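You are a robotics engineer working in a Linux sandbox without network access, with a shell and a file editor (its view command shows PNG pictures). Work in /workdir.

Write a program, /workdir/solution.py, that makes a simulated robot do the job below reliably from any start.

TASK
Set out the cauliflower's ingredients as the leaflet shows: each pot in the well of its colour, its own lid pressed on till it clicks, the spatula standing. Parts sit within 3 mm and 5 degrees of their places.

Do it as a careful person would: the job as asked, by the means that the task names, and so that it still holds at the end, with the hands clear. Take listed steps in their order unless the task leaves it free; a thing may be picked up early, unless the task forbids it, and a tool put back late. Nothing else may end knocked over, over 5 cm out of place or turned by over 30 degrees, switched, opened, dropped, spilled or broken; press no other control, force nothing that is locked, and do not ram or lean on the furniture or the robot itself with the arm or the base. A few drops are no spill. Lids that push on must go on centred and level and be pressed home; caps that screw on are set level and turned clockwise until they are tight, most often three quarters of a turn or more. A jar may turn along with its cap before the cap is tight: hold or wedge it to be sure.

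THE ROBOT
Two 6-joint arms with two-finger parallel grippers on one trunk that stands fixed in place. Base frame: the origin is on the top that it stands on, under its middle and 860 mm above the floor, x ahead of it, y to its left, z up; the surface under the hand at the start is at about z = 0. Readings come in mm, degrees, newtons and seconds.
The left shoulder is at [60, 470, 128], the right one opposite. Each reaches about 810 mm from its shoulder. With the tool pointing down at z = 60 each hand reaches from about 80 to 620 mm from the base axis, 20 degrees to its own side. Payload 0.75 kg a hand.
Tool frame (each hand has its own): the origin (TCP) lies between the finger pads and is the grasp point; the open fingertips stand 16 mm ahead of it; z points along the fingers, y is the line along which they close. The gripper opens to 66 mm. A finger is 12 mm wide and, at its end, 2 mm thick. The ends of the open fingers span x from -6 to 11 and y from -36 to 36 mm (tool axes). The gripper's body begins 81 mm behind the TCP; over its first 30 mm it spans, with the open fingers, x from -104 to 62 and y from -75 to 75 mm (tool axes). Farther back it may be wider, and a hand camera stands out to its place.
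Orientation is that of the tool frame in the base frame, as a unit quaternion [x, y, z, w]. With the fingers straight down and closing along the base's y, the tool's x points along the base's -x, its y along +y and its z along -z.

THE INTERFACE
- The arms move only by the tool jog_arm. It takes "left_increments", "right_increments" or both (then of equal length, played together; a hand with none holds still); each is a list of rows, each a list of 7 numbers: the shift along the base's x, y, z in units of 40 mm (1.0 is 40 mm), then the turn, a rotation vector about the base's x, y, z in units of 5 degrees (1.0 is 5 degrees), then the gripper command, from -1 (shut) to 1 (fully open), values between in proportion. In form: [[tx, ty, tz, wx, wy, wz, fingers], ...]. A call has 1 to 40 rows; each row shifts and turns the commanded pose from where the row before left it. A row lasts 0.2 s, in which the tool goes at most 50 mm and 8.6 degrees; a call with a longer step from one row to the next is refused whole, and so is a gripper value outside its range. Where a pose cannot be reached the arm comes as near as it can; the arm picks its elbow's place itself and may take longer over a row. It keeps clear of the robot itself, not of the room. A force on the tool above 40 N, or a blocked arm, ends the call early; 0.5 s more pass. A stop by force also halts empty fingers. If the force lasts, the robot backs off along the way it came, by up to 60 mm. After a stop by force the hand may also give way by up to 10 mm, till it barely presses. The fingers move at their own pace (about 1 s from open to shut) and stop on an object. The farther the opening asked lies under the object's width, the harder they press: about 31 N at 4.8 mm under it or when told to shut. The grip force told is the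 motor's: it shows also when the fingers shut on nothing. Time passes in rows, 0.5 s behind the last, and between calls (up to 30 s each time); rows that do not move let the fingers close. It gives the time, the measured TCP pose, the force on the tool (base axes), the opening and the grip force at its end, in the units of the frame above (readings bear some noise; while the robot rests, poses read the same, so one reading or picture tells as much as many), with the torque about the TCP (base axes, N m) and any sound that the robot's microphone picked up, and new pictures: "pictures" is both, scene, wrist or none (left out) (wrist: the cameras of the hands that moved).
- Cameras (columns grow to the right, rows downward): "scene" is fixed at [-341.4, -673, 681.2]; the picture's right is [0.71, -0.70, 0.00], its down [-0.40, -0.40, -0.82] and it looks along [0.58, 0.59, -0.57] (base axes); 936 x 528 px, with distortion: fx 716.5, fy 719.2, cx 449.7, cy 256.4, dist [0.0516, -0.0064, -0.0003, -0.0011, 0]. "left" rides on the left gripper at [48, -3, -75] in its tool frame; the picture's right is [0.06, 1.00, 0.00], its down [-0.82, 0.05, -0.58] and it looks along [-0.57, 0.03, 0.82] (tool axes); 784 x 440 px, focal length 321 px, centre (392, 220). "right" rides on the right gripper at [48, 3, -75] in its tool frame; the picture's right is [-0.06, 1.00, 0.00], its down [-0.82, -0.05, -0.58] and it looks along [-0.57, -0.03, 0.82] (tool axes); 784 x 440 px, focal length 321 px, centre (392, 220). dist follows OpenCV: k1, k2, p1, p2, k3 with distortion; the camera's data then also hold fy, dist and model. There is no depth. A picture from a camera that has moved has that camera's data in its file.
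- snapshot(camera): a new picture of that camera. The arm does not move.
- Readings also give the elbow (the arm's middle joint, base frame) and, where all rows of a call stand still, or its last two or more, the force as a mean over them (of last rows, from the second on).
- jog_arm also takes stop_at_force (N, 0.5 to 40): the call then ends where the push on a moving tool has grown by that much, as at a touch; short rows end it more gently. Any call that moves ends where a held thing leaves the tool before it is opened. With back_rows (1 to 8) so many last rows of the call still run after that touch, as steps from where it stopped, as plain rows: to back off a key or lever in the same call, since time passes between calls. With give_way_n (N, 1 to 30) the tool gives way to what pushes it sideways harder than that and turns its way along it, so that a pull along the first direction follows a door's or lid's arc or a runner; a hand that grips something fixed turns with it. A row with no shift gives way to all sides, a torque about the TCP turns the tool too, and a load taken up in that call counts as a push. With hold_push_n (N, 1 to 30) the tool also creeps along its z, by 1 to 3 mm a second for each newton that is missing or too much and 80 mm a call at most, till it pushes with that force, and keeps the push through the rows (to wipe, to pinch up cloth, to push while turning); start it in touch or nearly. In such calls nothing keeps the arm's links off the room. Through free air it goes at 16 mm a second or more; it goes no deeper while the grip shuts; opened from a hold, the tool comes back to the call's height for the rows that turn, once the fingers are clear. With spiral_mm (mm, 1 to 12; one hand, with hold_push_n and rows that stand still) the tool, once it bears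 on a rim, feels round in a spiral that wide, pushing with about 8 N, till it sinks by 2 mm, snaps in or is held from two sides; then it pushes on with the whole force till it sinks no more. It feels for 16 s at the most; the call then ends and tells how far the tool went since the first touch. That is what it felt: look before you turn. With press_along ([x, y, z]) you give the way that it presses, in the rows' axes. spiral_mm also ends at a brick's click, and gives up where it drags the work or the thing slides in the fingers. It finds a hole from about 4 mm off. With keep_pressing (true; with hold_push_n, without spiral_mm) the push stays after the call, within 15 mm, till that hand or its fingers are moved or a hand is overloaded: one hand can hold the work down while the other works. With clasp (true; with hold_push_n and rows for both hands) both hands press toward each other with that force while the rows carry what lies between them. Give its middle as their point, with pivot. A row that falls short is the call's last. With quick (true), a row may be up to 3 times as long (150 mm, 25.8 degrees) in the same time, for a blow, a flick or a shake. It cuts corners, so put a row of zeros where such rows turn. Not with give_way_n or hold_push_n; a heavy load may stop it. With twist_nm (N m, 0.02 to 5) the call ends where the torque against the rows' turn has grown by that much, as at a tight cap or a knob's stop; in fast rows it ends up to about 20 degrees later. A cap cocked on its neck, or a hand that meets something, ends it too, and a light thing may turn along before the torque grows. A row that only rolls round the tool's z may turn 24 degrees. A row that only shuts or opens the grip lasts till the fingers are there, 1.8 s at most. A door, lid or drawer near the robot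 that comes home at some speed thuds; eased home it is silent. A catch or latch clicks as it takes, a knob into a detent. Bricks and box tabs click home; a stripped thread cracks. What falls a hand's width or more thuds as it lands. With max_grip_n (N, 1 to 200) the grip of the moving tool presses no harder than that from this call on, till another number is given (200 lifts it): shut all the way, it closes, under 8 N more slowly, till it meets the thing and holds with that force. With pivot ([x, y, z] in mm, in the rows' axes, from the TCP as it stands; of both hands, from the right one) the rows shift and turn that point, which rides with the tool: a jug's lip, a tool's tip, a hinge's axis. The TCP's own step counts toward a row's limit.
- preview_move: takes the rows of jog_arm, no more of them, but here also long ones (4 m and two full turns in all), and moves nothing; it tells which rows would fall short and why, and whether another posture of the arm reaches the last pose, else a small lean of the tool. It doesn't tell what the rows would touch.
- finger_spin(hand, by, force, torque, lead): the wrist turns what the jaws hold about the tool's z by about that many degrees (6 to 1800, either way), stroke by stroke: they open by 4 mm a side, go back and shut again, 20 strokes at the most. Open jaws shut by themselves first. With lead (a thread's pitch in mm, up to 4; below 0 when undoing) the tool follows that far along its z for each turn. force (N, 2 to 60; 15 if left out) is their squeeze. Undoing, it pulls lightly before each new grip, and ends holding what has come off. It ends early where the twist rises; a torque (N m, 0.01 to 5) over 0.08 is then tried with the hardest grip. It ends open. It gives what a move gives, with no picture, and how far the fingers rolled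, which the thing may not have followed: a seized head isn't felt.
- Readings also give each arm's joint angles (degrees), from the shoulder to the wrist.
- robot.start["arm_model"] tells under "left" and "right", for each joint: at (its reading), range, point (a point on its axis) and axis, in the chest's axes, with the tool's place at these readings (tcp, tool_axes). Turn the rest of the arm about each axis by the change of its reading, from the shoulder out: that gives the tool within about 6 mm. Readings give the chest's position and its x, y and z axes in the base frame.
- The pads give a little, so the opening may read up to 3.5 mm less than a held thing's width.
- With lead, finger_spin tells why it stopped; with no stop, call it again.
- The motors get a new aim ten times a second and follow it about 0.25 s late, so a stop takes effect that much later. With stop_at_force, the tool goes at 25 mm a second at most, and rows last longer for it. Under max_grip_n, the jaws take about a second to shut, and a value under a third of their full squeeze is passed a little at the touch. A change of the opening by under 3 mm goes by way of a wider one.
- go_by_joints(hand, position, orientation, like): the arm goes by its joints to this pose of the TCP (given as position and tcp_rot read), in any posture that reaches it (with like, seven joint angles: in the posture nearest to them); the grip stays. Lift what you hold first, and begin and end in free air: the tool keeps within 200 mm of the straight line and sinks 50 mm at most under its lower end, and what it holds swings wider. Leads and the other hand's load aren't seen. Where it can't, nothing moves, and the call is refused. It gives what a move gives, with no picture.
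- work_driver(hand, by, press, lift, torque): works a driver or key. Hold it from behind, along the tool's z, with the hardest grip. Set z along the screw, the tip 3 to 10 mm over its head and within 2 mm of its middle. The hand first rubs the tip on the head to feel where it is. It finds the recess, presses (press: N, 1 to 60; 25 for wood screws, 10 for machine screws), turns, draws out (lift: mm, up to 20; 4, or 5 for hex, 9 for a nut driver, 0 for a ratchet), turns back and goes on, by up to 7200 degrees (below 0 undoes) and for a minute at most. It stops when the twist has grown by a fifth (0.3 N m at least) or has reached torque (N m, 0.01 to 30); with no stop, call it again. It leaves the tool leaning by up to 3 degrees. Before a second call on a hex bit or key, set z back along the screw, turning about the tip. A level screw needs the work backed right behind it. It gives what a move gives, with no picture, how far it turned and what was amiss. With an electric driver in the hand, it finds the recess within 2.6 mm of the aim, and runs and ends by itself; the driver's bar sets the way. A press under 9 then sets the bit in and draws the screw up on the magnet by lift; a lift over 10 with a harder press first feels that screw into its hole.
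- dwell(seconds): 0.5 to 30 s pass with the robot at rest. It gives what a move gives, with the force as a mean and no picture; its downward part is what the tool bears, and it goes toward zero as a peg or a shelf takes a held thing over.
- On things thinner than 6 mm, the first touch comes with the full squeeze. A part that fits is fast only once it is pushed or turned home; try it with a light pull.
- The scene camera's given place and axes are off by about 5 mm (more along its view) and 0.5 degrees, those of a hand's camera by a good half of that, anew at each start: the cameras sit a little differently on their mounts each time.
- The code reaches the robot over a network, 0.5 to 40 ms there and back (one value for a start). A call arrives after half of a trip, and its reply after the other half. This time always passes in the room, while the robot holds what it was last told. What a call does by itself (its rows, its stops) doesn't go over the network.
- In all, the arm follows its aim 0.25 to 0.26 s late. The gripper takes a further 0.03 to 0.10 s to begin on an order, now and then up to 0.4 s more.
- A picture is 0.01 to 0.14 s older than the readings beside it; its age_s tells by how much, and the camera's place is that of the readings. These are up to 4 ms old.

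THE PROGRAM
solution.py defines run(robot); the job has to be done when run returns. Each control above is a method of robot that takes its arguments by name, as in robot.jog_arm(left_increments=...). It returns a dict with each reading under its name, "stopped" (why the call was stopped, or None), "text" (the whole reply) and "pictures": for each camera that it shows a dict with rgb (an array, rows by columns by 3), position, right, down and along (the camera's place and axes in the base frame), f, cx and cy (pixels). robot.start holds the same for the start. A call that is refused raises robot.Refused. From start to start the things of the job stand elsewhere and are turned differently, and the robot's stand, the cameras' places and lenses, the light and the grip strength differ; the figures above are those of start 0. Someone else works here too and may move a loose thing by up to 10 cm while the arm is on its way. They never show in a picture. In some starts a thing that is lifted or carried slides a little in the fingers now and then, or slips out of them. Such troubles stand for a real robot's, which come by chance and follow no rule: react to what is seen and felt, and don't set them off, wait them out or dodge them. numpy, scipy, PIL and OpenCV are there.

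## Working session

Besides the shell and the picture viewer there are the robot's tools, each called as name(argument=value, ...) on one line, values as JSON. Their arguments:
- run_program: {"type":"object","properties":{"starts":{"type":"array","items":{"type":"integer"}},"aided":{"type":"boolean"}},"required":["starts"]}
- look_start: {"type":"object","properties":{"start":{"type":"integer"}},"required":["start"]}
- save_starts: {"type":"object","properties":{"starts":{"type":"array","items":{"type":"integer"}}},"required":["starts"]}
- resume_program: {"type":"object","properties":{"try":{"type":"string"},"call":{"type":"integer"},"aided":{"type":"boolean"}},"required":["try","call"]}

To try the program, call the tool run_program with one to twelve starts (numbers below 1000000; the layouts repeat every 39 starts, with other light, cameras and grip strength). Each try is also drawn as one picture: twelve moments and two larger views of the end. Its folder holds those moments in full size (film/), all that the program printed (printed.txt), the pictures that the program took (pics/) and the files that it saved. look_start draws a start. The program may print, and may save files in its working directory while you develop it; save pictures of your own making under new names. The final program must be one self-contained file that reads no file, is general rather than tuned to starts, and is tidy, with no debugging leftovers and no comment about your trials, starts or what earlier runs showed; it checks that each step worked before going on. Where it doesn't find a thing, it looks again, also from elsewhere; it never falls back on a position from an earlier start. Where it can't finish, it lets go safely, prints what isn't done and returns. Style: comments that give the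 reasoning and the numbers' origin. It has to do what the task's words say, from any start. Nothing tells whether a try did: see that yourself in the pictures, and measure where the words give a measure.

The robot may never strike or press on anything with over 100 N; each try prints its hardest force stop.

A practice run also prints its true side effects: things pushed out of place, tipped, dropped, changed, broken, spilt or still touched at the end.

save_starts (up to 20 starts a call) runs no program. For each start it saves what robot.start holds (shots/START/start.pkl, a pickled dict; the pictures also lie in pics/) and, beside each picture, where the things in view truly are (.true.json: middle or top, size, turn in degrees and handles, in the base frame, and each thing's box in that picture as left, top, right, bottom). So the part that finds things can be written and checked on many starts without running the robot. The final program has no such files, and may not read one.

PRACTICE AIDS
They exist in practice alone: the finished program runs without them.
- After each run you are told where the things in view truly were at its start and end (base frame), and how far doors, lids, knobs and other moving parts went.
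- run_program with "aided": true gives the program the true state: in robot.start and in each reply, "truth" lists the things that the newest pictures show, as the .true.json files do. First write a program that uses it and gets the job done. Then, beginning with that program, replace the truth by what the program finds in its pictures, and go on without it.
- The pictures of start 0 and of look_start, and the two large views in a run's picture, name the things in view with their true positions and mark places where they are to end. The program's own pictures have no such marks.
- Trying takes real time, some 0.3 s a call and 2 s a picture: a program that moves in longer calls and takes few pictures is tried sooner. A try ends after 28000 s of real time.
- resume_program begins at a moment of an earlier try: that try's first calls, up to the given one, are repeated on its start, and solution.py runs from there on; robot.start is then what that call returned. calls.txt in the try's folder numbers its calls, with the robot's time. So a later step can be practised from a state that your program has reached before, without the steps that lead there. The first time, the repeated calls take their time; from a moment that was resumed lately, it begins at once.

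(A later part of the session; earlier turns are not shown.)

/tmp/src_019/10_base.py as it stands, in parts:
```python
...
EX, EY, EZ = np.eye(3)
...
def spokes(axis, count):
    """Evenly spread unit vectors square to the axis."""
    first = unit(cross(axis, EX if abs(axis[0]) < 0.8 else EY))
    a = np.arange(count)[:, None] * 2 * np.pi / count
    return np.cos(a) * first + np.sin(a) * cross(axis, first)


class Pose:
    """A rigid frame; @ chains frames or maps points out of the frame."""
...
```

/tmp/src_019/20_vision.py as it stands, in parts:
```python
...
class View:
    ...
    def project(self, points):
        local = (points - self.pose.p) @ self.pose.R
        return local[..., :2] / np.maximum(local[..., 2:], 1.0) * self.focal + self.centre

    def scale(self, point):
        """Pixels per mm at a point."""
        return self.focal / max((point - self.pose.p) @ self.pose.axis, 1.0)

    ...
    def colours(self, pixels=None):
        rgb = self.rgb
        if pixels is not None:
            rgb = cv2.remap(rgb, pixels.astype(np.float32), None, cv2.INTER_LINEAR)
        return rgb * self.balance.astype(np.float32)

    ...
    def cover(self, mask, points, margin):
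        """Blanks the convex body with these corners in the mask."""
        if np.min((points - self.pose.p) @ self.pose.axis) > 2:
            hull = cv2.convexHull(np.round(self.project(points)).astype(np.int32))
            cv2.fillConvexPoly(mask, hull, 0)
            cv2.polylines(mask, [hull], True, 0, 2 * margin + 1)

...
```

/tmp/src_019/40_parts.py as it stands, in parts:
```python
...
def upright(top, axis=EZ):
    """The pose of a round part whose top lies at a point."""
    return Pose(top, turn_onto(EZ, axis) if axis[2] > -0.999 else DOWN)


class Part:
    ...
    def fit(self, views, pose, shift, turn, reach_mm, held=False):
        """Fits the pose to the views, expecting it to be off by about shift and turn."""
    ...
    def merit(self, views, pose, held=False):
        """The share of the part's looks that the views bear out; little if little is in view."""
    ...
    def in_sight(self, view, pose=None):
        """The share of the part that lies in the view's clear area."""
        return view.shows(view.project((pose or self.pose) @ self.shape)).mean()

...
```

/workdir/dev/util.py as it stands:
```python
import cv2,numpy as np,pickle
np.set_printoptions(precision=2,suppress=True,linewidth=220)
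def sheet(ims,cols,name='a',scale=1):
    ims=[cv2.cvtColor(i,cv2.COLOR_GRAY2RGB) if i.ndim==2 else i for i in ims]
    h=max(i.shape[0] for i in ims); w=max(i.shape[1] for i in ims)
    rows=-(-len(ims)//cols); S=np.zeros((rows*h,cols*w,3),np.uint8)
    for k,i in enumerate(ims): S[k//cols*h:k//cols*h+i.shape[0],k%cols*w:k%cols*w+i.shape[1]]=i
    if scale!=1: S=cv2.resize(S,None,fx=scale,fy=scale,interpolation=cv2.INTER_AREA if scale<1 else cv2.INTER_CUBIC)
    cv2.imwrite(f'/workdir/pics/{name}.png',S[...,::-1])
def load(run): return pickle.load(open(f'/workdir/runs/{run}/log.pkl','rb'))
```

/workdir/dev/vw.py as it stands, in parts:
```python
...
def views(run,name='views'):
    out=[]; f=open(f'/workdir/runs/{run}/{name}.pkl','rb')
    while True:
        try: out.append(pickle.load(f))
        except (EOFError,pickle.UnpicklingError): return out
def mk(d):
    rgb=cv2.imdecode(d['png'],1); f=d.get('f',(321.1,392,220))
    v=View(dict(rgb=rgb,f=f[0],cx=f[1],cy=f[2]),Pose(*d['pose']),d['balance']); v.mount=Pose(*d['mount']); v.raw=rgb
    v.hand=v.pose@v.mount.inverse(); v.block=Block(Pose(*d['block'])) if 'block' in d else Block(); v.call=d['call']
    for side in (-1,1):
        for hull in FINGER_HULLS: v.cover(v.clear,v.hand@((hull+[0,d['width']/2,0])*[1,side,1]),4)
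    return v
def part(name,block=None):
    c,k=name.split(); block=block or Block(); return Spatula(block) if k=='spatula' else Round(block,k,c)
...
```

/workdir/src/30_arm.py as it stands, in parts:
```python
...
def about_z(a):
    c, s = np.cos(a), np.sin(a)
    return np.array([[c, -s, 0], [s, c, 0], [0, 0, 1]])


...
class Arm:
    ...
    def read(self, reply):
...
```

View /workdir/pics/a.png

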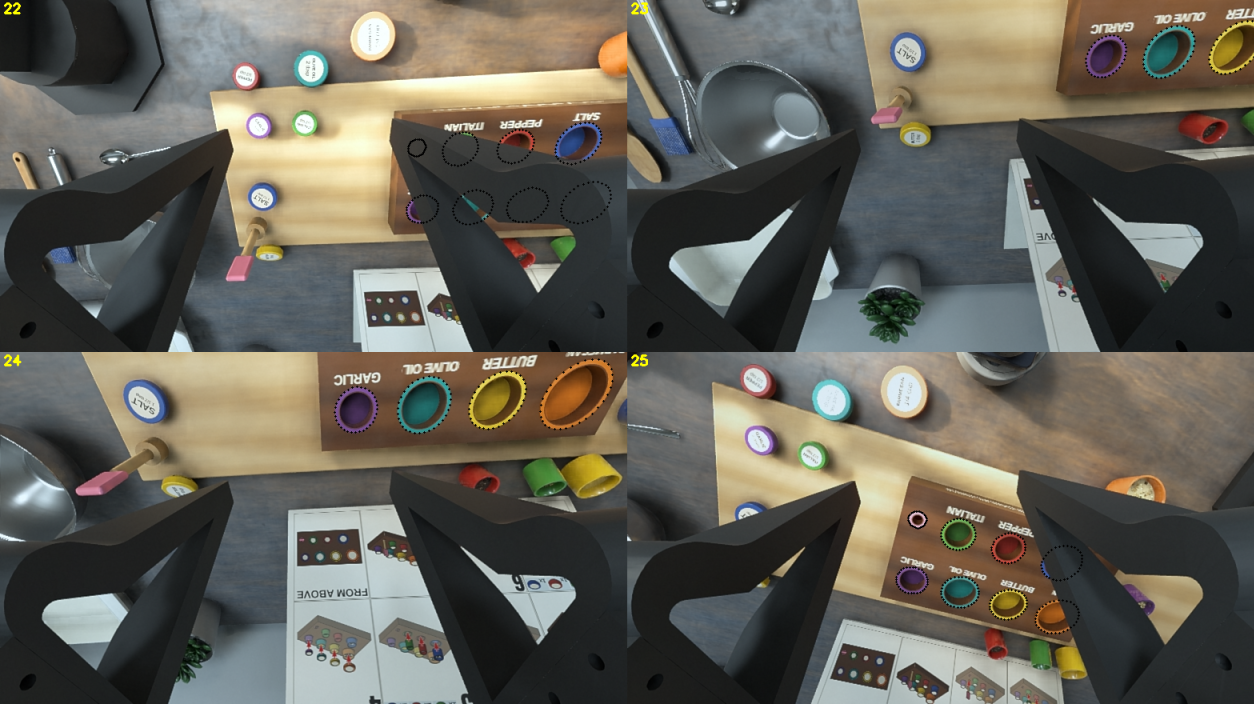

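```bash
cd /workdir; cat src/20_vision.py
```

```text
# ---------------------------------------------------------------------------------- pictures

# Hue (degrees), its half range, and the least saturation where dark and where bright, after white
# balance. Board and walnut share the hues of yellow and orange; highlights bleach every paint.
PAINT = {"purple": (272, 28, 0.24, 0.20), "teal": (182, 26, 0.28, 0.24),
         "yellow": (54, 14, 0.48, 0.38), "orange": (26, 10, 0.58, 0.40),
         "green": (118, 38, 0.26, 0.20), "red": (-2, 14, 0.46, 0.30),
         "blue": (222, 18, 0.30, 0.26), "pink": (333, 20, 0.17, 0.17),
         "wood": (40, 16, 0.2, 0.16)}
# The rings' colours under neutral light, against which a camera's cast is measured.
NEUTRAL = {"purple": (123, 83, 166), "teal": (49, 139, 146), "green": (84, 153, 80),
           "blue": (58, 95, 182), "red": (184, 66, 62)}

# A finger in the tool frame, y counted outward from half the opening; triangulated from pictures
# of the open and the shut gripper. First its three clean silhouette edges, each with the side on
# which the background lies, then the corners of its blade and of its root.
FINGER_EDGES = [((9.1, 1.5, 15.5), (18.1, 22, -30), (1, 1, 1)),
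                ((9.1, 0, 15.5), (-0.7, 0, 15.5), (0, -1, 0)),
                ((-0.7, 0, 15.5), (-17.6, 4.7, -30), (-1, -1, 0))]
FINGER_HULLS = [np.array(corners, float) for corners in (
    [(9.1, 0, 15.5), (9.1, 1.5, 15.5), (-0.7, 0, 15.5), (-0.7, 1.5, 15.5),
     (20.5, 4, -42), (20.5, 27.5, -42), (-28, 7, -58), (-28, 30, -58)],
    [(21, 4, -38), (21, 33, -38), (27, 4, -47), (27, 33, -47), (28, 4, -60), (28, 33, -60)])]


def paint_share(rgb, colour):
    """How surely (0 to 1) each pixel shows the given paint, a white label or a black finger."""
    hue, sat, value = cv2.split(cv2.cvtColor(rgb, cv2.COLOR_RGB2HSV))
    if colour == "white":
        return ramp(sat, 0.32, 0.2) * ramp(value, 70, 110)
    if colour == "black":
        return ramp(value, 110, 70)
    middle, half, dark, bright = PAINT[colour]
    least = dark + (bright - dark) * ramp(value, 130, 200)
    off = np.abs((hue - middle + 180) % 360 - 180)
    return (ramp(off, half + 4, half - 4) * ramp(sat, least - 0.07, least + 0.07)
            * ramp(sat * value, 14, 28))


class View:
    """A hand camera's picture with the camera's pose (axes: right, down, along)."""

    def __init__(self, picture, pose, balance):
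        self.rgb = cv2.GaussianBlur(np.asarray(picture["rgb"], np.uint8), (0, 0), 0.6)
        self.focal, self.centre = picture["f"], np.array([picture["cx"], picture["cy"]])
        self.pose, self.balance = pose, balance
        self.whole = np.zeros(self.rgb.shape[:2], np.uint8)
        self.whole[4:-4, 4:-4] = 1
        self.clear = self.whole.copy()      # the fingers get blanked in this one
        self.paints = {}

    def project(self, points):
        local = (points - self.pose.p) @ self.pose.R
        return local[..., :2] / np.maximum(local[..., 2:], 1.0) * self.focal + self.centre

    def scale(self, point):
        """Pixels per mm at a point."""
        return self.focal / max((point - self.pose.p) @ self.pose.axis, 1.0)

    def on_level(self, pixels, z):
        rays = (pixels - self.centre) / self.focal @ self.pose.R.T[:2] + self.pose.axis
        return self.pose.p + rays * (z - self.pose.p[2]) / np.minimum(rays[..., 2:], -0.05)

    def colours(self, pixels=None):
        rgb = self.rgb
        if pixels is not None:
            rgb = cv2.remap(rgb, pixels.astype(np.float32), None, cv2.INTER_LINEAR)
        return rgb * self.balance.astype(np.float32)

    def paint(self, colour):
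        if colour not in self.paints:
            self.paints = {colour: paint_share(self.colours(), colour).astype(np.float32)}
        return self.paints[colour]

    def shows(self, pixels, mask=None):
        mask = self.clear if mask is None else mask
        column, row = np.clip(np.round(pixels), 0, np.array(mask.shape[::-1]) - 1).astype(int).T
        return mask[row, column] > 0

    def cover(self, mask, points, margin):
        """Blanks the convex body with these corners in the mask."""
        if np.min((points - self.pose.p) @ self.pose.axis) > 2:
            hull = cv2.convexHull(np.round(self.project(points)).astype(np.int32))
            cv2.fillConvexPoly(mask, hull, 0)
            cv2.polylines(mask, [hull], True, 0, 2 * margin + 1)

    def blobs(self, colour, mask):
        """Middle (pixels) and convex outline of each patch of a paint."""
        patch = ((self.paint(colour) > 0.5) & (mask > 0)).astype(np.uint8)
        patch = cv2.morphologyEx(patch, cv2.MORPH_CLOSE, np.ones((3, 3), np.uint8))
        for contour in cv2.findContours(patch, cv2.RETR_EXTERNAL, cv2.CHAIN_APPROX_SIMPLE)[0]:
            hull = cv2.convexHull(contour)
            m = cv2.moments(hull)
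            if m["m00"] > 60:
                yield np.array([m["m10"], m["m01"]]) / m["m00"], hull

    def normals(self, points, tangents, outward):
        """The outward directions in the picture, square to a model's edges."""
        pixels = self.project(points)
        normal = unit(self.project(points + 0.1 * tangents) - pixels)[:, ::-1] * [1, -1]
        side = np.sum(normal * (self.project(points + 0.1 * outward) - pixels), 1, keepdims=True)
        return normal * np.where(side < 0, -1, 1)

    def best_shift(self, points, tangents, outward, colour, reach):
        """The shift (pixels, up to reach) that lays most of a model's edges on the paint's border."""
        grid = np.linspace(-reach, reach, 17)
        shifts = np.stack(np.meshgrid(grid, grid), -1).reshape(-1, 1, 2)
        pixels = self.project(points) + shifts
        across = max(1.5, reach / 8) * self.normals(points, tangents, outward)
        inside, outside = (cv2.remap(self.paint(colour), at.astype(np.float32), None, cv2.INTER_LINEAR)
                           for at in (pixels - across, pixels + across))
        return shifts[np.argmax(np.sum(inside * (1 - outside), 1)), 0]

    def edges(self, points, tangents, outward, colour, reach, mask=None, crease=0.0, glossy=0.0):
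        """Seeks the paint's border across each model edge point, within reach pixels.

        A crease may have the same paint on both sides. A glossy wall mirrors its surroundings, so
        there any sharp border counts for a little. Gives for the points in view: the point, the
        offset's gradient by the point's position, the offset in pixels and the edge's quality.
        """
        pixels = self.project(points)
        seen = self.shows(pixels, mask)
        points, pixels, tangents, outward = (a[seen] for a in (points, pixels, tangents, outward))
        crease, glossy = ((a + np.zeros(len(seen)))[seen, None] for a in (crease, glossy))
        if not len(points):
            return points, points, np.zeros(0), np.zeros(0)
        normal = self.normals(points, tangents, outward)
        steps = np.arange(-reach - 2.5, reach + 2.6, 0.5)
        rgb = self.colours(pixels[:, None] + normal[:, None] * steps[:, None])
        share = paint_share(rgb, colour)
        # A highlight may bleach a rim altogether.
        lit = np.maximum(share, 0.6 * ramp(rgb.min(2), 160, 210) * (colour != "black"))
        inside = np.maximum(lit[:, :-8], lit[:, 2:-6])
        outside = np.minimum(share[:, 8:], share[:, 6:-2])
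        jump = np.linalg.norm(rgb[:, 6:-2] - rgb[:, 2:-6], axis=2)
        border = np.maximum(np.clip(inside - (0.8 - 0.45 * crease) * outside, 0, 1),
                            glossy * np.minimum(0.35, 14 / np.maximum(jump, 1)) * (1 - outside + inside))
        steps, each = steps[4:-4], np.arange(len(points))
        score = border * jump + 0.02 * glossy * jump
        best = 1 + np.argmax((score / (1 + (steps / (reach + 1)) ** 2))[:, 1:-1], 1)
        before, at, after = (jump[each, best + k] for k in (-1, 0, 1))
        peak = np.clip((after - before) / (2 * np.maximum(2 * at - before - after, 1e-3)), -1, 1)
        quality = np.maximum(ramp(border[each, best], 0.15, 0.6), 0.45 * glossy[:, 0]) * ramp(at, 8, 24)
        depth = np.maximum((points - self.pose.p) @ self.pose.axis, 1.0)
        slant = np.sum(normal * (pixels - self.centre), 1) / self.focal
        gradient = np.c_[normal, -slant] @ self.pose.R.T * (self.focal / depth)[:, None]
        return points, gradient, steps[best] + 0.5 * peak, quality


def robust_step(edges, pivot, spread, pull, reach):
    """One outlier-proof least-squares step of a rigid model towards its measured edges.

    spread is the expected error of each of the six coordinates and pull the step back to the
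    expected pose. Gives the step and the information that the edges alone hold.
    """
    points, gradient, offset, quality = (np.concatenate(a) for a in zip(*edges))
    J = np.hstack([gradient, cross(points - pivot, gradient)])
    prior, step = 1 / np.asarray(spread) ** 2, np.zeros(6)
    tolerance = max(0.6, reach / 4)
    for widen in (2, 1, 1):
        weight = quality / (1 + ((offset - J @ step) / (tolerance * widen)) ** 2) / tolerance ** 2
        information = (J.T * weight) @ J
        step = np.linalg.solve(information + np.diag(prior), J.T @ (weight * offset) + prior * pull)
    return step, information


def agreement(edges, tolerance=1.3):
    """For each edge point, how well (0 to 1) the picture bears it out."""
    return np.concatenate([quality * ramp(np.abs(offset), 1.6 * tolerance, 0.6 * tolerance)
                           for _, _, offset, quality in edges])


def fit_rings(view, block, spread, hidden=(), reaches=(8, 4, 2, 2)):
    """Fits the block's rings; hidden lists the corners of bodies that stand in the way.

    Gives the camera's pose, the information on it, how many rings fit well, and how many should.
    """
    mask = view.clear.copy()
    for corners in hidden:
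        view.cover(mask, corners, 4)
    expected, radial = view.pose, spokes(EZ, 48)

    def measure(reach):
        return [view.edges(block.ring(c), cross(EZ, radial), radial, c, reach, mask) for c in WELLS]

    for reach in reaches:
        # Moving the camera is the same as moving the block the opposite way about the camera.
        step, information = robust_step(measure(reach), view.pose.p, spread,
                                        -view.pose.step_to(expected), reach)
        view.pose = view.pose.nudged(-step)
    edges = measure(2)
    count = sum(min(1.0, agreement([e]).sum() / 30) for e in edges)
    fitted, view.pose = view.pose, expected
    return fitted, information, count, sum(min(1.0, len(e[0]) / 36) for e in edges)


def find_block(view):
    """The camera's pose in the block's frame, from a view whose own pose is only roughly level.

    Any two patches of different paints propose a place for the block; the proposal that meets
    most other patches is then made exact on the rings. None if no block is in the picture.
    """
    patches = []
    for colour in COLOURS:
        for middle, hull in view.blobs(colour, view.clear):
            point = view.on_level(middle, BLOCK[2])
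            radius = np.sqrt(cv2.contourArea(hull) / np.pi) / view.scale(point)
            if 0.55 < radius / (WELLS[colour][2] + RING[1]) < 1.4:
                patches.append((complex(*WELLS[colour][:2]), complex(*point[:2]), middle))
    wells, places = (np.array([p[k] for p in patches]) for k in (0, 1))
    best = (4, None)
    for i in range(len(patches)):
        for j in np.flatnonzero(wells[:i] != wells[i]):
            turn = (places[i] - places[j]) / (wells[i] - wells[j])
            miss = np.abs(places[i] + turn * (wells - wells[i]) - places)
            merit = np.sum(ramp(miss, 20, 8))
            if 0.8 < abs(turn) < 1.25 and merit > best[0]:
                best = (merit, np.flatnonzero(miss < 14))
    if best[1] is None:
        return None
    points = np.array([[wells[i].real, wells[i].imag, BLOCK[2]] for i in best[1]])
    matrix = np.array([[view.focal, 0, view.centre[0]], [0, view.focal, view.centre[1]], [0, 0, 1]])
    solved, turn, shift = cv2.solvePnP(points, np.array([patches[i][2] for i in best[1]]), matrix,
                                       None, flags=cv2.SOLVEPNP_SQPNP)
    if not solved:
        return None
    rough, view.pose = view.pose, Pose(shift.ravel(), rotation(turn.ravel())).inverse()
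    pose, _, count, _ = fit_rings(view, Block(), [30] * 3 + [0.1] * 3, reaches=(10, 8, 6, 4, 2, 2))
    view.pose = rough
    return pose if count > 3.8 and pose.p[2] > BLOCK[2] else None


def colour_cast(view, block):
    """Channel gains that bring the rings in a well-placed view to their neutral colours."""
    ratios = []
    for colour, neutral in NEUTRAL.items():
        pixels = view.project(block.ring(colour, np.mean(RING), 36))
        pixels = pixels[view.shows(pixels)]
        if len(pixels) > 12:
            seen = np.median(view.colours(pixels[None])[0], 0) / view.balance
            ratios.append(np.log(np.array(neutral) / np.maximum(seen, 1)))
    # Glare greys every ring; over rings of opposite hues that cancels, and the cast remains.
    if len(ratios) < 4:
        return None
    cast = np.mean(ratios, 0)
    return cast - cast.mean()


def fit_fingers(view, width):
    """Where the open fingers are in a view whose pose is given in the tool frame.

    Gives the camera's true place in the tool frame, or None if the edges do not fit.
    """
    share = np.linspace(0.1, 0.9, 14)[:, None]
    lines = [(((np.array(a) + share * np.subtract(b, a)) + [0, width / 2, 0]) * [1, side, 1],
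              np.tile(unit(np.subtract(b, a)) * [1, side, 1], (len(share), 1)),
              np.tile(np.multiply(out, [1, side, 1]), (len(share), 1)))
             for a, b, out in FINGER_EDGES for side in (-1, 1)]
    given = view.pose
    for reach in (36, 24, 12, 6, 3, 3):
        edges = [view.edges(*line, "black", reach) for line in lines]
        step, _ = robust_step(edges, view.pose.p, [6] * 3 + [1e-5] * 3,
                              -view.pose.step_to(given), reach)
        view.pose = view.pose + -step[:3]
    return view.pose.p if agreement(edges, 2.0).mean() > 0.5 else None
```

```bash
cd /workdir; awk '{c=substr($1,2)+0} c>=349 && c<=428' runs/020_start34/notes.txt | grep -v "route\|settle" | cut -c1-140; grep "check.*lid" runs/020_start34/notes.txt | head -7 | cut -c1-140; grep calibrated runs/020_start34/notes.txt
```

```text
[349 771s] locate pink spatula 0.76 4 [ 84.99 -369. 73.63] [ 0. -0. 1.] 0.56
[349 771s] plan pink spatula right 0.00 [ 85.28 -366.27 130.14] [-0. 0. -1.] [ -45. -129. 151.] [-0. -0. -1.] True
[350 776s] hover pink spatula 0.65 [ 0.08 0.23 -0.15] [ 0. -0. 1.]
[352 779s] at grasp [ 0.04 -1.1 -0.17] [0.27 0.34 0.04]
[353 780s] gripped 6.90 33.40 [-0.29 1.92 1.23]
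[354 786s] hold 0.74 [ 2.1 0.45 -6.85] moved [0.98 0.5 0.38] 0.22 6.90
[358 793s] lower 9 2N [ 0.35 -1.14 6.42] [0.13 0.35] [-0.4 1.5 1. ]
[359 794s] lower 0 3N [ 0.45 -0.34 -0.4 ] [0.06 0.15] [-0.3 0.7 9.3]
[363 801s] check pink spatula 2 0.83 0.91 0.62 [ 0.67 -0.37 -0.82] [ 0.34 -0.09]
[364 805s] check purple lid 1 0.80 2.55 1.30 [-0.9 -1.5 1.66] [0.42 1.23]
[365 809s] check purple lid 1 0.77 2.47 1.41 [ 0.14 -1.52 1.76] [0.12 1.4 ]
[366 814s] check purple lid 1 0.79 1.32 0.71 [-0.74 -0.75 0.66] [0.39 0.59]
[367 818s] check teal lid 1 0.79 3.26 0.71 [ 0.18 -1.61 2.78] [0.25 0.66]
[368 822s] check teal lid 1 0.74 3.11 0.73 [ 0.95 -1.6 2.41] [-0.34 0.64]
[369 828s] check teal lid 1 0.79 2.50 1.41 [-0.2 -0.77 2.32] [1.33 0.47]
[371 836s] check yellow lid 1 0.69 1.21 1.13 [-0.88 -0.44 0.69] [-0.55 0.98]
[372 838s] check orange lid 1 0.66 1.50 0.23 [-1.29 0.57 0.54] [-0.17 -0.16]
[374 845s] check green lid 1 0.80 1.53 1.10 [-0.33 -0.1 1.46] [0.26 1.07]
[375 847s] check red lid 1 0.77 2.78 0.85 [ 0.12 -1.89 2.01] [0.81 0.25]
[376 851s] check red lid 1 0.72 1.12 1.85 [ 0.36 -0.98 0.18] [1.66 0.83]
[378 860s] check blue lid 1 0.64 1.14 1.48 [-1.05 -0.78 0.21] [-1.44 -0.32]
[381 871s] check pink spatula 2 0.82 0.82 0.84 [ 0.82 -0.45 -0.41] [ 0.23 -0.04]
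[382 875s] locate teal lid 0.66 1 [ 48.16 -45.59 76.72] [0.01 0.02 1. ] 0.52
[383 877s] check teal lid 1 0.77 3.73 1.06 [ 0.05 -1.67 3.27] [0.48 0.95]
[384 880s] check teal lid 1 0.72 3.39 1.17 [ 1.03 -1.66 2.7 ] [0.37 1.11]
[385 886s] check teal lid 1 0.80 3.18 1.74 [-0.56 -0.73 2.97] [1.66 0.54]
[390 900s] lower 0 6N [0.08 0.37 1.63] [-0.13 0.18] [ 0.2 -1.1 13.8]
[391 901s] lower 0 12N [0.28 0.56 1.54] [-0.2 0.13] [-1.2 2.2 18.6]
[392 902s] lower 0 18N [0.32 0.73 1.21] [-0.09 -0.09] [-3.1 3.1 23.8]
[393 903s] lower 0 24N [0.39 0.75 1.21] [-0.12 -0.04] [-0.3 0.2 36.6]
[397 916s] check teal lid 1 0.78 3.87 1.24 [ 0.1 -1.85 3.32] [0.58 1.09]
[398 919s] check teal lid 1 0.72 4.00 1.72 [ 1.33 -1.96 3.13] [0.74 1.56]
[399 925s] check teal lid 1 0.80 2.67 1.32 [-0.22 -0.83 2.48] [1.26 0.39]
[399 925s] plan teal lid right 0.00 [ 50.95 -43.03 90.9 ] [-0.02 -0.01 -1. ] [ 48. -40.5 88.5] [-0. -0. -1.] True
[400 928s] hover teal lid 0.79 [ 0.83 -0.05 -1.09] [ 0.01 -0. 1. ]
[402 931s] at grasp [0.93 1.15 0.15] [ 0.27 -0.26 -0.19]
[403 933s] gripped 42.90 33.10 [ 0.53 -0.74 2.28]
[404 938s] hold 0.79 [3.14 0.28 4.18] moved [-0.27 0.26 -0.06] 0.30 42.90
[408 945s] lower 0 2N [-0.42 -0.42 1.05] [-0.18 0.26] [-1.5 -1.2 11.2]
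[409 946s] lower 0 6N [-0.42 -0.54 0.93] [-0.1 0. ] [-0.2 1.7 15.9]
[410 947s] lower 0 10N [-0.52 -0.28 0.59] [-0.14 -0.25] [ 0.2 2.3 18.9]
[413 951s] check teal lid 1 0.80 1.63 1.19 [ 0.9 -0.9 1. ] [0.83 0.86]
[418 965s] lower 0 6N [0.8 0.13 1.62] [-0.04 0.19] [-0.2 0.3 15.5]
[419 966s] lower 0 12N [0.77 0.49 1.53] [0.1 0.16] [-0.8 2. 19.2]
[420 967s] lower 0 18N [0.95 0.37 1.42] [0.08 0.2 ] [-1.4 2.5 26.3]
[421 968s] lower 0 24N [0.95 0.7 1.28] [0.05 0.09] [-1.9 2.4 32.2]
[425 980s] check teal lid 1 0.79 3.49 1.21 [ 0.05 -1.34 3.15] [0.48 1.11]
[426 984s] check teal lid 1 0.75 2.79 0.88 [ 1.01 -1.06 2.32] [0.12 0.87]
[427 989s] check teal lid 1 0.80 2.32 1.14 [-0.2 -0.29 2.27] [1.04 0.47]
[428 993s] locate teal lid 0.65 1 [ 48.28 -45.04 76.35] [0.01 0.02 1. ] 0.52
[224 557s] check purple lid 1 0.81 1.17 2.41 [-0.29 -0.74 0.31] [1.52 1.87]
[243 586s] check teal lid 1 0.78 1.90 1.44 [ 0.48 -0.94 1.48] [0.63 1.29]
[258 620s] check yellow lid 1 0.78 1.17 1.42 [-0.33 -0.86 0.4 ] [1.03 0.99]
[275 656s] check orange lid 1 0.72 1.04 0.35 [-0.92 -0.09 0.55] [-0.31 0.15]
[288 686s] check green lid 1 0.78 0.82 2.01 [-0.23 0.43 0.69] [1.1 1.68]
[335 738s] check red lid 1 0.76 1.51 1.78 [ 0.39 -1.09 0.74] [1.01 1.47]
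[348 765s] check blue lid 1 0.78 1.66 1.04 [-0.58 -0.95 1.09] [0.64 0.82]
[10 29s] calibrated left 6 [-2.61 -1.44 2.58] [0.96 1.01 1.03] [ 0. 0.06 -0.65 -0.96 -0.26 2.55 0.01 0.08]
[21 65s] calibrated right 6 [ 0.6 -1.34 -1.46] [0.94 1.02 1.05] [-1.29 0.2 0.6 0.94 2.62 3.2 -0.12 -0.06]
```

```bash
cd /workdir; cat > /tmp/t8.py <<'EOF'
import sys; sys.path.insert(0,'/workdir/dev')
from vw import *
P=upright(np.array([87-270,-87-100,16.]))
p=part('orange lid'); ims=[]
for d in views('020_start20'):
    v=mk(d)
    if p.in_sight(v,P)>.8 and d['call']<325:
        px=v.project(P@(spokes(EZ,24)*24)); hsv=cv2.cvtColor(v.colours(px[None]),cv2.COLOR_RGB2HSV)[0]
        px2=v.project(P@(spokes(EZ,24)*34)); h2=cv2.cvtColor(v.colours(px2[None]),cv2.COLOR_RGB2HSV)[0]
        print(d['call'],np.median(hsv,0).round(2),'around',np.median(h2,0).round(2),'merit %.2f'%p.merit([v],p.fit([v],P,2,.05,2)),d['balance'].round(2))
        c=v.project(P.p).astype(int); im=cv2.copyMakeBorder(v.raw,70,70,70,70,0)[c[1]:c[1]+140,c[0]:c[0]+140]; ims.append(im)
sheet(ims[:12],6,'a',1.6)
EOF
python3 /tmp/t8.py; cat dev/bench.py | head -70
```

```text
14 [ 84.18   0.08 211.73] around [202.88   0.07 143.22] merit 0.64 [0.9  1.   1.09]
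22 [ 43.15   0.16 233.92] around [ 17.29   0.12 150.44] merit 0.74 [0.94 0.98 1.09]
25 [ 42.66   0.13 207.51] around [280.4    0.06 135.15] merit 0.47 [0.94 0.98 1.09]
75 [200.22   0.15 258.56] around [207.94   0.18 222.48] merit 0.34 [0.9  1.   1.09]
78 [199.66   0.16 237.24] around [207.78   0.17 202.8 ] merit 0.35 [0.9  1.   1.09]
157 [118.23   0.06 237.25] around [196.23   0.05 179.84] merit 0.67 [0.9  1.   1.09]
162 [ 86.85   0.08 203.22] around [205.41   0.07 136.66] merit 0.50 [0.9  1.   1.09]
165 [ 44.31   0.12 190.53] around [268.98   0.06 127.55] merit 0.34 [0.94 0.98 1.09]
167 [ 42.58   0.17 223.07] around [ 14.26   0.1  143.84] merit 0.66 [0.94 0.98 1.09]
169 [ 98.92   0.06 220.23] around [128.69   0.05 121.22] merit 0.72 [0.9  1.   1.09]
170 [ 73.55   0.09 226.2 ] around [ 55.61   0.02 121.93] merit 0.71 [0.9  1.   1.09]
171 [ 86.89   0.08 207.24] around [204.33   0.07 139.39] merit 0.57 [0.9  1.   1.09]
173 [105.     0.05 228.24] around [198.62   0.05 173.28] merit 0.71 [0.9  1.   1.09]
180 [ 43.84   0.12 212.22] around [272.29   0.06 138.41] merit 0.56 [0.94 0.98 1.09]
265 [ 41.71   0.19 211.28] around [ 22.13   0.17 144.78] merit 0.63 [0.94 0.98 1.09]
266 [ 36.39   0.34 228.26] around [ 26.19   0.23 123.09] merit 0.62 [0.94 0.98 1.09]
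307 [ 43.65   0.16 200.9 ] around [ 16.56   0.1  131.11] merit 0.47 [0.94 0.98 1.09]
310 [ 43.16   0.17 217.88] around [ 12.7    0.12 142.9 ] merit 0.58 [0.94 0.98 1.09]
312 [ 43.16   0.17 216.94] around [ 18.41   0.18 132.99] merit 0.57 [0.94 0.98 1.09]
313 [ 45.61   0.12 223.07] around [266.7    0.05 141.12] merit 0.72 [0.94 0.98 1.09]
315 [ 85.79   0.08 194.21] around [205.38   0.05 141.03] merit 0.36 [0.9  1.   1.09]
317 [103.62   0.06 221.24] around [195.34   0.05 179.29] merit 0.72 [0.9  1.   1.09]
"""bench.py [-h] [-n N] runs..: single-view detection against truth (h: all loose parts count as handled)"""
import sys; sys.path.insert(0,'/workdir/dev')
from vw import *
from cs import truth_parts, origin_of
from multiprocessing import Pool
args=sys.argv[1:]; handled='-h' in args; N=int(args[args.index('-n')+1]) if '-n' in args else 25
runs=[a for a in args if 'start' in a]
def one(run):
    V=views(run); o=origin_of(V); bal={d['side']:d['balance'] for d in V}; R=[]; F=[]
    V=[d for d in V[12:110] if not d['held'] and d['truth']]
    for d in V[::max(1,len(V)//N)]:
        d['balance']=bal[d['side']]; v=mk(d); T=truth_parts(d,o)
        parts=[Round(v.block,k,c) for k in('pot','lid') for c in COLOURS]+[Spatula(v.block)]
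        for p in parts:
            p.handled=handled
            if p.name in T and length(T[p.name][0]-p.middle(p.home))<3: p.placed=True; p.pose=p.home
            elif p.name not in T and p.name in d['parts'] and d['parts'][p.name][2]: p.placed=True; p.pose=p.home
        for c in WELLS:
            own=[p for p in parts if p.colour==c and not p.placed]
            if all(c+k in T for k in(' pot',' lid')) and length(T[c+' pot'][0]-T[c+' lid'][0])<26: continue
            due=[p for p in own if p.name in T and length(T[p.name][0]-p.middle(p.home))>20 and v.scale(T[p.name][0])>1.0 and (T[p.name][0]-v.pose.p)@v.pose.axis>30 and p.in_sight(v,upright(T[p.name][0]+p.height/2*EZ))>.95]
            found=detect(parts,c,[v]) if own else {}
            for p in own:
                m,pose=found.get(p,(0,None)); err=length(p.middle(pose)-T[p.name][0]) if pose and p.name in T else 99
                if p in due: R.append((run,d['call'],p.name,m*(err<8),err,v.scale(T[p.name][0]),T[p.name][1],abs(np.degrees(np.arccos(np.clip(pose.axis[2],-1,1)))-T[p.name][1]) if pose else 0))
                if pose and err>=25 and (p.name in T) and v.scale(pose.p)>1: F.append((run,d['call'],p.name,round(m,2),p.middle(pose).round().tolist(),round(err)))
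    return R,F
if __name__=='__main__':
    with Pool(2) as pool: out=pool.map(one,runs)
    R=[r for a,_ in out for r in a]; F=[f for _,a in out for f in a]; pickle.dump((R,F),open('/tmp/bench.pkl','wb'))
    for near in (0,1):
        print('near' if near else 'far')
        for k in ('pot','lid','spatula'):
            print('  ',k,' | '.join('%s %d %.2f/%.2f'%(c[:3],len(m),*np.percentile(m,[10,50])) for c in WELLS for m in [[r[3] for r in R if r[2]==c+' '+k and (r[5]>1.6)==near]] if m))
    m=np.array([r[3] for r in R]); print('n',len(m),'missed',(m==0).sum(),'<.55',(m<.55).sum(),'err',np.percentile([r[4] for r in R if r[3]],[50,95]),'tilt err',np.percentile([r[7] for r in R if r[3]],[50,95,99]))
    print('low near',[(r[0][2:],r[1],r[2],round(float(r[3]),2)) for r in R if r[5]>1.6 and r[3]<.55][:14])
    print('false',len(F),'>.55:',sum(f[3]>.55 for f in F),[(f[0][2:],)+tuple(map(str,f[1:])) for f in sorted(F,key=lambda f:-f[3])[:8]])
```

View /workdir/pics/a.png

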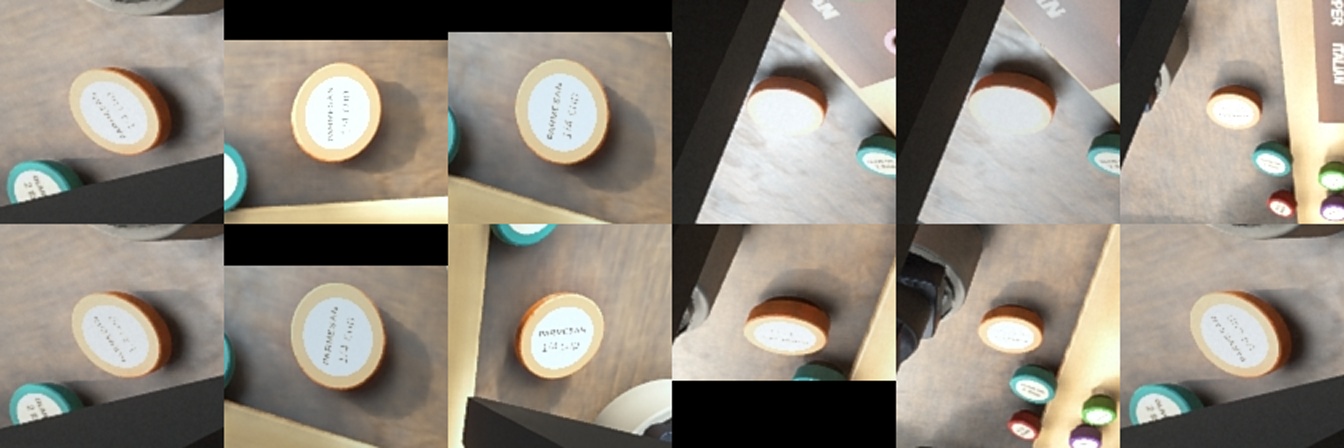

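```bash
cd /workdir; ls -d runs/01[6-9]_start* runs/020_start* | wc -l; R=$(cd runs; ls -d 019_start* 020_start* | tr '\n' ' '); echo $R > /tmp/R; time python3 dev/bench.py -n 12 $R 2>&1 | cut -c1-700
```

```text
43
far
   pot pur 1 0.80/0.80 | yel 4 0.58/0.61 | ora 3 0.14/0.68 | gre 3 0.12/0.60 | red 9 0.56/0.63 | blu 4 0.59/0.61
   lid pur 13 0.00/0.57 | tea 3 0.46/0.69 | yel 6 0.78/0.85 | ora 10 0.49/0.82 | gre 21 0.72/0.78 | red 16 0.00/0.70 | blu 9 0.48/0.82
   spatula pin 27 0.61/0.81
near
   pot pur 3 0.72/0.76 | tea 15 0.65/0.70 | yel 6 0.50/0.66 | ora 13 0.59/0.67 | gre 8 0.54/0.68 | red 14 0.66/0.72 | blu 8 0.48/0.70
   lid pur 14 0.74/0.83 | tea 14 0.83/0.88 | yel 8 0.79/0.86 | ora 17 0.67/0.86 | gre 11 0.54/0.86 | red 15 0.70/0.85 | blu 16 0.78/0.87
   spatula pin 6 0.00/0.71
n 297 missed 14 <.55 33 err [0.8  4.78] tilt err [ 0.    3.9  10.02]
low near [('9_start10', 77, 'purple lid', 0.46), ('9_start25', 72, 'blue pot', 0.49), ('9_start25', 98, 'green pot', 0.51), ('0_start17', 158, 'green lid', 0.54), ('0_start17', 177, 'green lid', 0.5), ('0_start2', 67, 'yellow pot', 0.54), ('0_start2', 67, 'orange pot', 0.46), ('0_start26', 151, 'blue pot', 0.45), ('0_start31', 73, 'yellow pot', 0.46), ('0_start32', 156, 'orange lid', 0.0), ('0_start33', 261, 'red lid', 0.51), ('0_start35', 275, 'pink spatula', 0.0), ('0_start35', 281, 'pink spatula', 0.0)]
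false 5 >.55: 2 [('0_start25', '26', 'red pot', '0.56', '[136.0, -338.0, 36.0]', '683'), ('0_start32', '80', 'green pot', '0.56', '[42.0, -41.0, 71.0]', '314'), ('0_start17', '47', 'green pot', '0.5', '[103.0, 351.0, 38.0]', '138'), ('9_start37', '42', 'green pot', '0.47', '[123.0, 209.0, 35.0]', '157'), ('9_start37', '24', 'green lid', '0.42', '[121.0, 227.0, 29.0]', '498')]
real	2m42.149s
user	4m55.174s
sys	0m11.138s
```

```bash
cd /workdir; grep "spatula" runs/020_start35/notes.txt | cut -c1-150; grep "orange lid" runs/020_start32/notes.txt | cut -c1-150; python3 - <<'EOF'
import sys; sys.path.insert(0,'/workdir/dev')
from vw import *
ims=[]
for run,calls in (('020_start35',(275,281,282)),('020_start32',(156,))):
    for d in views(run):
        if d['call'] in calls: im=mk(d).raw.copy(); cv2.putText(im,str(d['call']),(4,16),0,.55,(255,255,0),2); ims.append(im)
sheet(ims,2,'a',.9)
EOF
```

```text
[25 76s] found pink spatula 0.50 [ 84.9 -369.38 73.35] [-0. -0.01 1. ]
[275 609s] locate pink spatula 0.49 1 [ 89.37 -367.07 67.27] [-0.14 -0.08 0.99] 0.28
[276 613s] locate pink spatula 0 1 None 0.07
[277 617s] search pink spatula 0.63 [ 82.66 -370.76 76.87] [0.03 0.01 1. ]
[278 622s] locate pink spatula 0.44 1 [ 89.91 -373.46 74. ] [-0.2 0.11 0.97] 0.20
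[279 626s] locate pink spatula 0.42 1 [ 84.82 -369.32 73.36] [-0. -0.01 1. ] 0.28
[280 630s] locate pink spatula 0.55 1 [ 93.59 -369.73 64.46] [-0.18 -0. 0.98] 0.55
[281 634s] locate pink spatula 0.42 2 [ 85.11 -369.64 71.79] [0.03 0. 1. ] 0.47
[281 634s] plan pink spatula right 0.00 [ 86.82 -366.62 128.27] [-0.03 -0. -1. ] [ -45. -129. 151.] [-0. -0. -1.] True
[282 638s] hover pink spatula 0.21 [-1.84 -0.02 2.75] [0.01 0. 1. ]
[282 638s] TROUBLE the pink spatula is no longer where it was
[286 646s] search pink spatula 0.54 [ 83.4 -370.59 74.64] [0.05 0.02 1. ]
[287 648s] locate pink spatula 0.55 1 [ 86.36 -368.61 73.3 ] [-0.1 -0.06 0.99] 0.21
[288 651s] locate pink spatula 0 1 None 0.07
[289 655s] search pink spatula 0.59 [ 81.3 -371.47 77.59] [0.05 0.02 1. ]
[290 659s] locate pink spatula 0.47 1 [ 89.75 -373.13 75.24] [-0.2 0.11 0.97] 0.19
[291 664s] locate pink spatula 0.41 1 [ 84.55 -370.41 73.38] [0.01 0.02 1. ] 0.29
[292 668s] locate pink spatula 0.59 1 [ 87.21 -369.77 70.9 ] [-0.03 -0. 1. ] 0.54
[292 668s] plan pink spatula right 24.00 [ 85.43 -369.55 128.08] [ 0.03 0.41 -0.91] [ -45. -131.7 151.7] [ 0. 0.41 -0.91] True
[293 674s] hover pink spatula 0.53 [-1. -0.05 3.29] [-0. -0. 1.]
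[309 702s] check pink spatula 2 0.84 0.46 0.73 [ 0.35 0.04 -0.07] [-0.02 0.29]
[322 746s] check pink spatula 2 0.73 0.78 1.30 [ 0.41 0.07 -0.5 ] [-0.16 -0.01]
[25 75s] found orange lid 0.69 [-156.69 -185.72 10.49] [-0.12 0.02 0.99]
[256 571s] locate orange lid 0.74 4 [-157.05 -185.68 10.23] [-0.11 0.01 0.99] 0.45
[257 576s] locate orange lid 0.79 4 [-157.02 -185.68 10.28] [-0.11 0. 0.99] 0.46
[257 576s] plan orange lid left 16.00 [-158.4 -185.84 25.26] [ 0.34 -0.14 -0.93] [ 48.24 111.76 89.04] [ 0.19 -0.19 -0.96] True
[259 590s] hover orange lid 0.80 [-0.15 -0.16 0.15] [-0.12 0. 0.99]
[271 612s] check orange lid 1 0.78 1.84 0.43 [-1.09 0.79 1.24] [0.29 0.31]
[278 626s] check orange lid 1 0.73 1.34 0.29 [-1.13 0.66 0.03] [0.26 0.13]
[341 781s] check orange lid 1 0.74 1.42 0.24 [-1.13 0.82 0.1 ] [0.23 0.07]
```

View /workdir/pics/a.png

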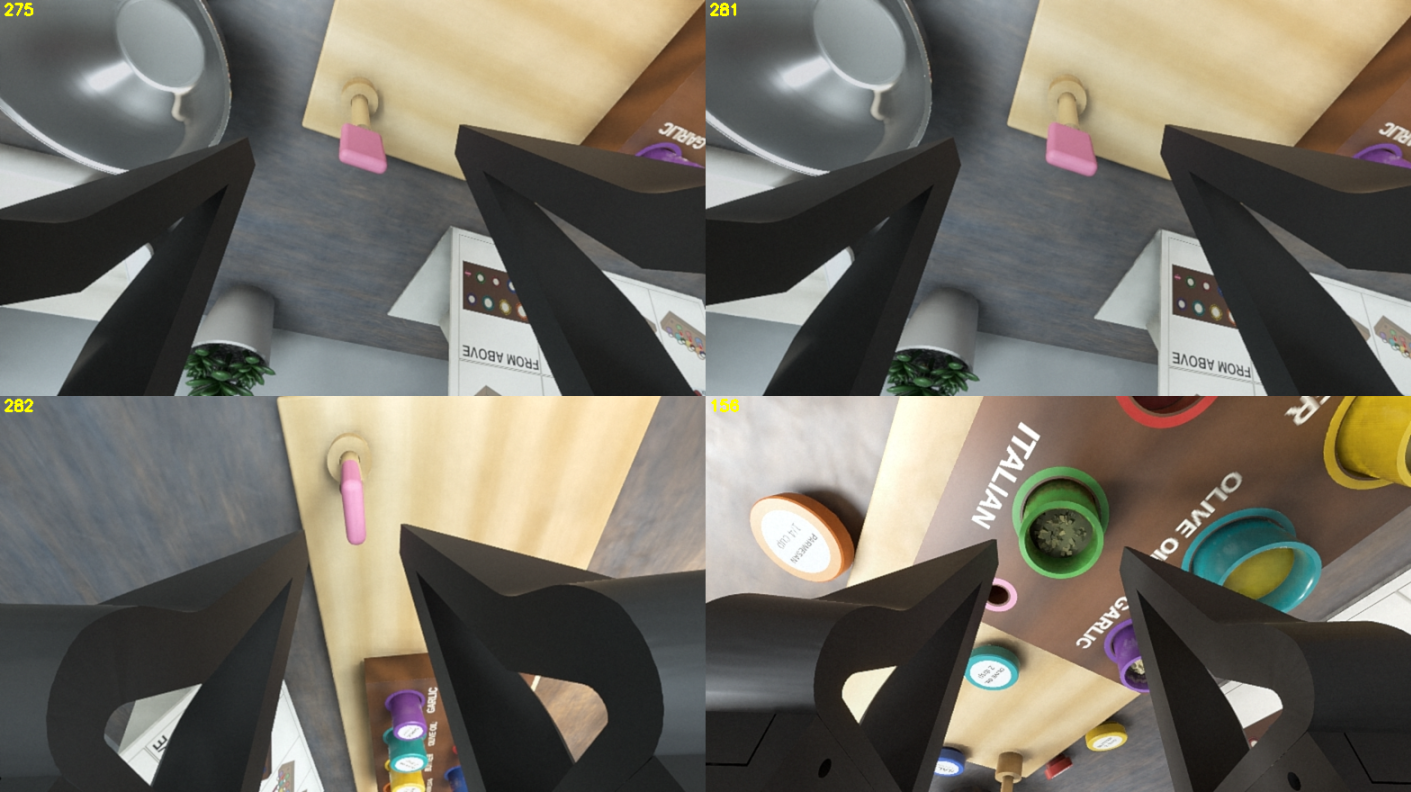

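```bash
cd /workdir; cat > /tmp/t9.py <<'EOF'
import sys; sys.path.insert(0,'/workdir/dev')
from vw import *
from multiprocessing import Pool
P=Pose([85,-370,137.3],about_z(np.pi/2)); p=part('pink spatula')
def one(run):
    H=[]
    for d in views(run):
        if d['side']=='right' and d['call']>21 and 'pink spatula' not in d['handled']:
            v=mk(d)
            if p.in_sight(v,P)>.9 and v.scale(P.p)>1.5:
                m=v.whole.copy(); v.cover(m,P@(p.core*[.8,.8,1]),0); px=v.colours()[(m==0)&(v.clear>0)]
                H.append(cv2.cvtColor(px[None],cv2.COLOR_RGB2HSV)[0][::5]); b=d['balance']
    if not H: return run
    H=np.vstack(H); H[:,0]=(H[:,0]-180)%360+180
    return '%s hue %s sat %s val %s bal %s'%(run,np.percentile(H[:,0],[10,50,90]).round(),np.percentile(H[:,1],[10,50,90]).round(2),np.percentile(H[:,2],[10,90]).round(),b.round(2))
with Pool(2) as pool:
    for r in pool.imap(one,open('/tmp/R').read().split()): print(r)
EOF
python3 /tmp/t9.py
```

```text
019_start10 hue [324. 333. 334.] sat [0.34 0.38 0.38] val [186. 211.] bal [0.96 0.98 1.06]
019_start13 hue [321. 334. 337.] sat [0.28 0.37 0.38] val [176. 213.] bal [0.93 0.99 1.08]
019_start17 hue [322. 332. 333.] sat [0.31 0.35 0.36] val [193. 218.] bal [0.93 1.01 1.06]
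019_start18 hue [322. 331. 336.] sat [0.29 0.37 0.38] val [184. 233.] bal [0.95 1.01 1.04]
019_start20
019_start22 hue [318. 332. 336.] sat [0.29 0.35 0.37] val [170. 195.] bal [0.96 1.01 1.04]
019_start24 hue [319. 330. 333.] sat [0.28 0.36 0.38] val [177. 217.] bal [0.94 1.01 1.05]
019_start25 hue [322. 329. 337.] sat [0.29 0.35 0.38] val [159. 199.] bal [0.96 0.99 1.05]
019_start28 hue [321. 332. 335.] sat [0.31 0.36 0.37] val [143. 183.] bal [0.93 1.04 1.04]
019_start34 hue [317. 321. 334.] sat [0.28 0.3  0.37] val [160. 212.] bal [0.94 1.02 1.04]
019_start37 hue [327. 332. 334.] sat [0.33 0.38 0.4 ] val [ 91. 204.] bal [1.03 0.99 0.98]
019_start6 hue [315. 334. 336.] sat [0.25 0.35 0.37] val [203. 229.] bal [0.91 1.02 1.08]
020_start17 hue [321. 332. 333.] sat [0.31 0.35 0.36] val [179. 208.] bal [0.94 1.01 1.06]
020_start2 hue [322. 331. 334.] sat [0.28 0.35 0.37] val [213. 236.] bal [0.97 1.01 1.02]
020_start20 hue [320. 333. 338.] sat [0.33 0.38 0.4 ] val [167. 191.] bal [0.94 0.98 1.09]
020_start25 hue [323. 332. 337.] sat [0.32 0.37 0.38] val [173. 199.] bal [0.96 0.99 1.05]
020_start26 hue [324. 333. 337.] sat [0.33 0.39 0.4 ] val [ 78. 191.] bal [0.96 0.99 1.06]
020_start29 hue [325. 334. 337.] sat [0.32 0.38 0.4 ] val [172. 219.] bal [0.97 1.01 1.03]
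020_start30 hue [323. 334. 336.] sat [0.31 0.37 0.38] val [213. 246.] bal [0.97 1.   1.03]
020_start31 hue [321. 331. 334.] sat [0.3  0.36 0.38] val [185. 234.] bal [0.94 1.01 1.06]
020_start32 hue [316. 332. 334.] sat [0.25 0.37 0.39] val [128. 233.] bal [0.92 1.01 1.08]
020_start33 hue [318. 329. 333.] sat [0.28 0.34 0.36] val [177. 226.] bal [0.95 1.03 1.02]
020_start34 hue [318. 329. 333.] sat [0.3  0.35 0.37] val [179. 219.] bal [0.94 1.02 1.05]
020_start35 hue [289. 315. 324.] sat [0.25 0.31 0.34] val [169. 217.] bal [0.91 1.   1.1 ]
```

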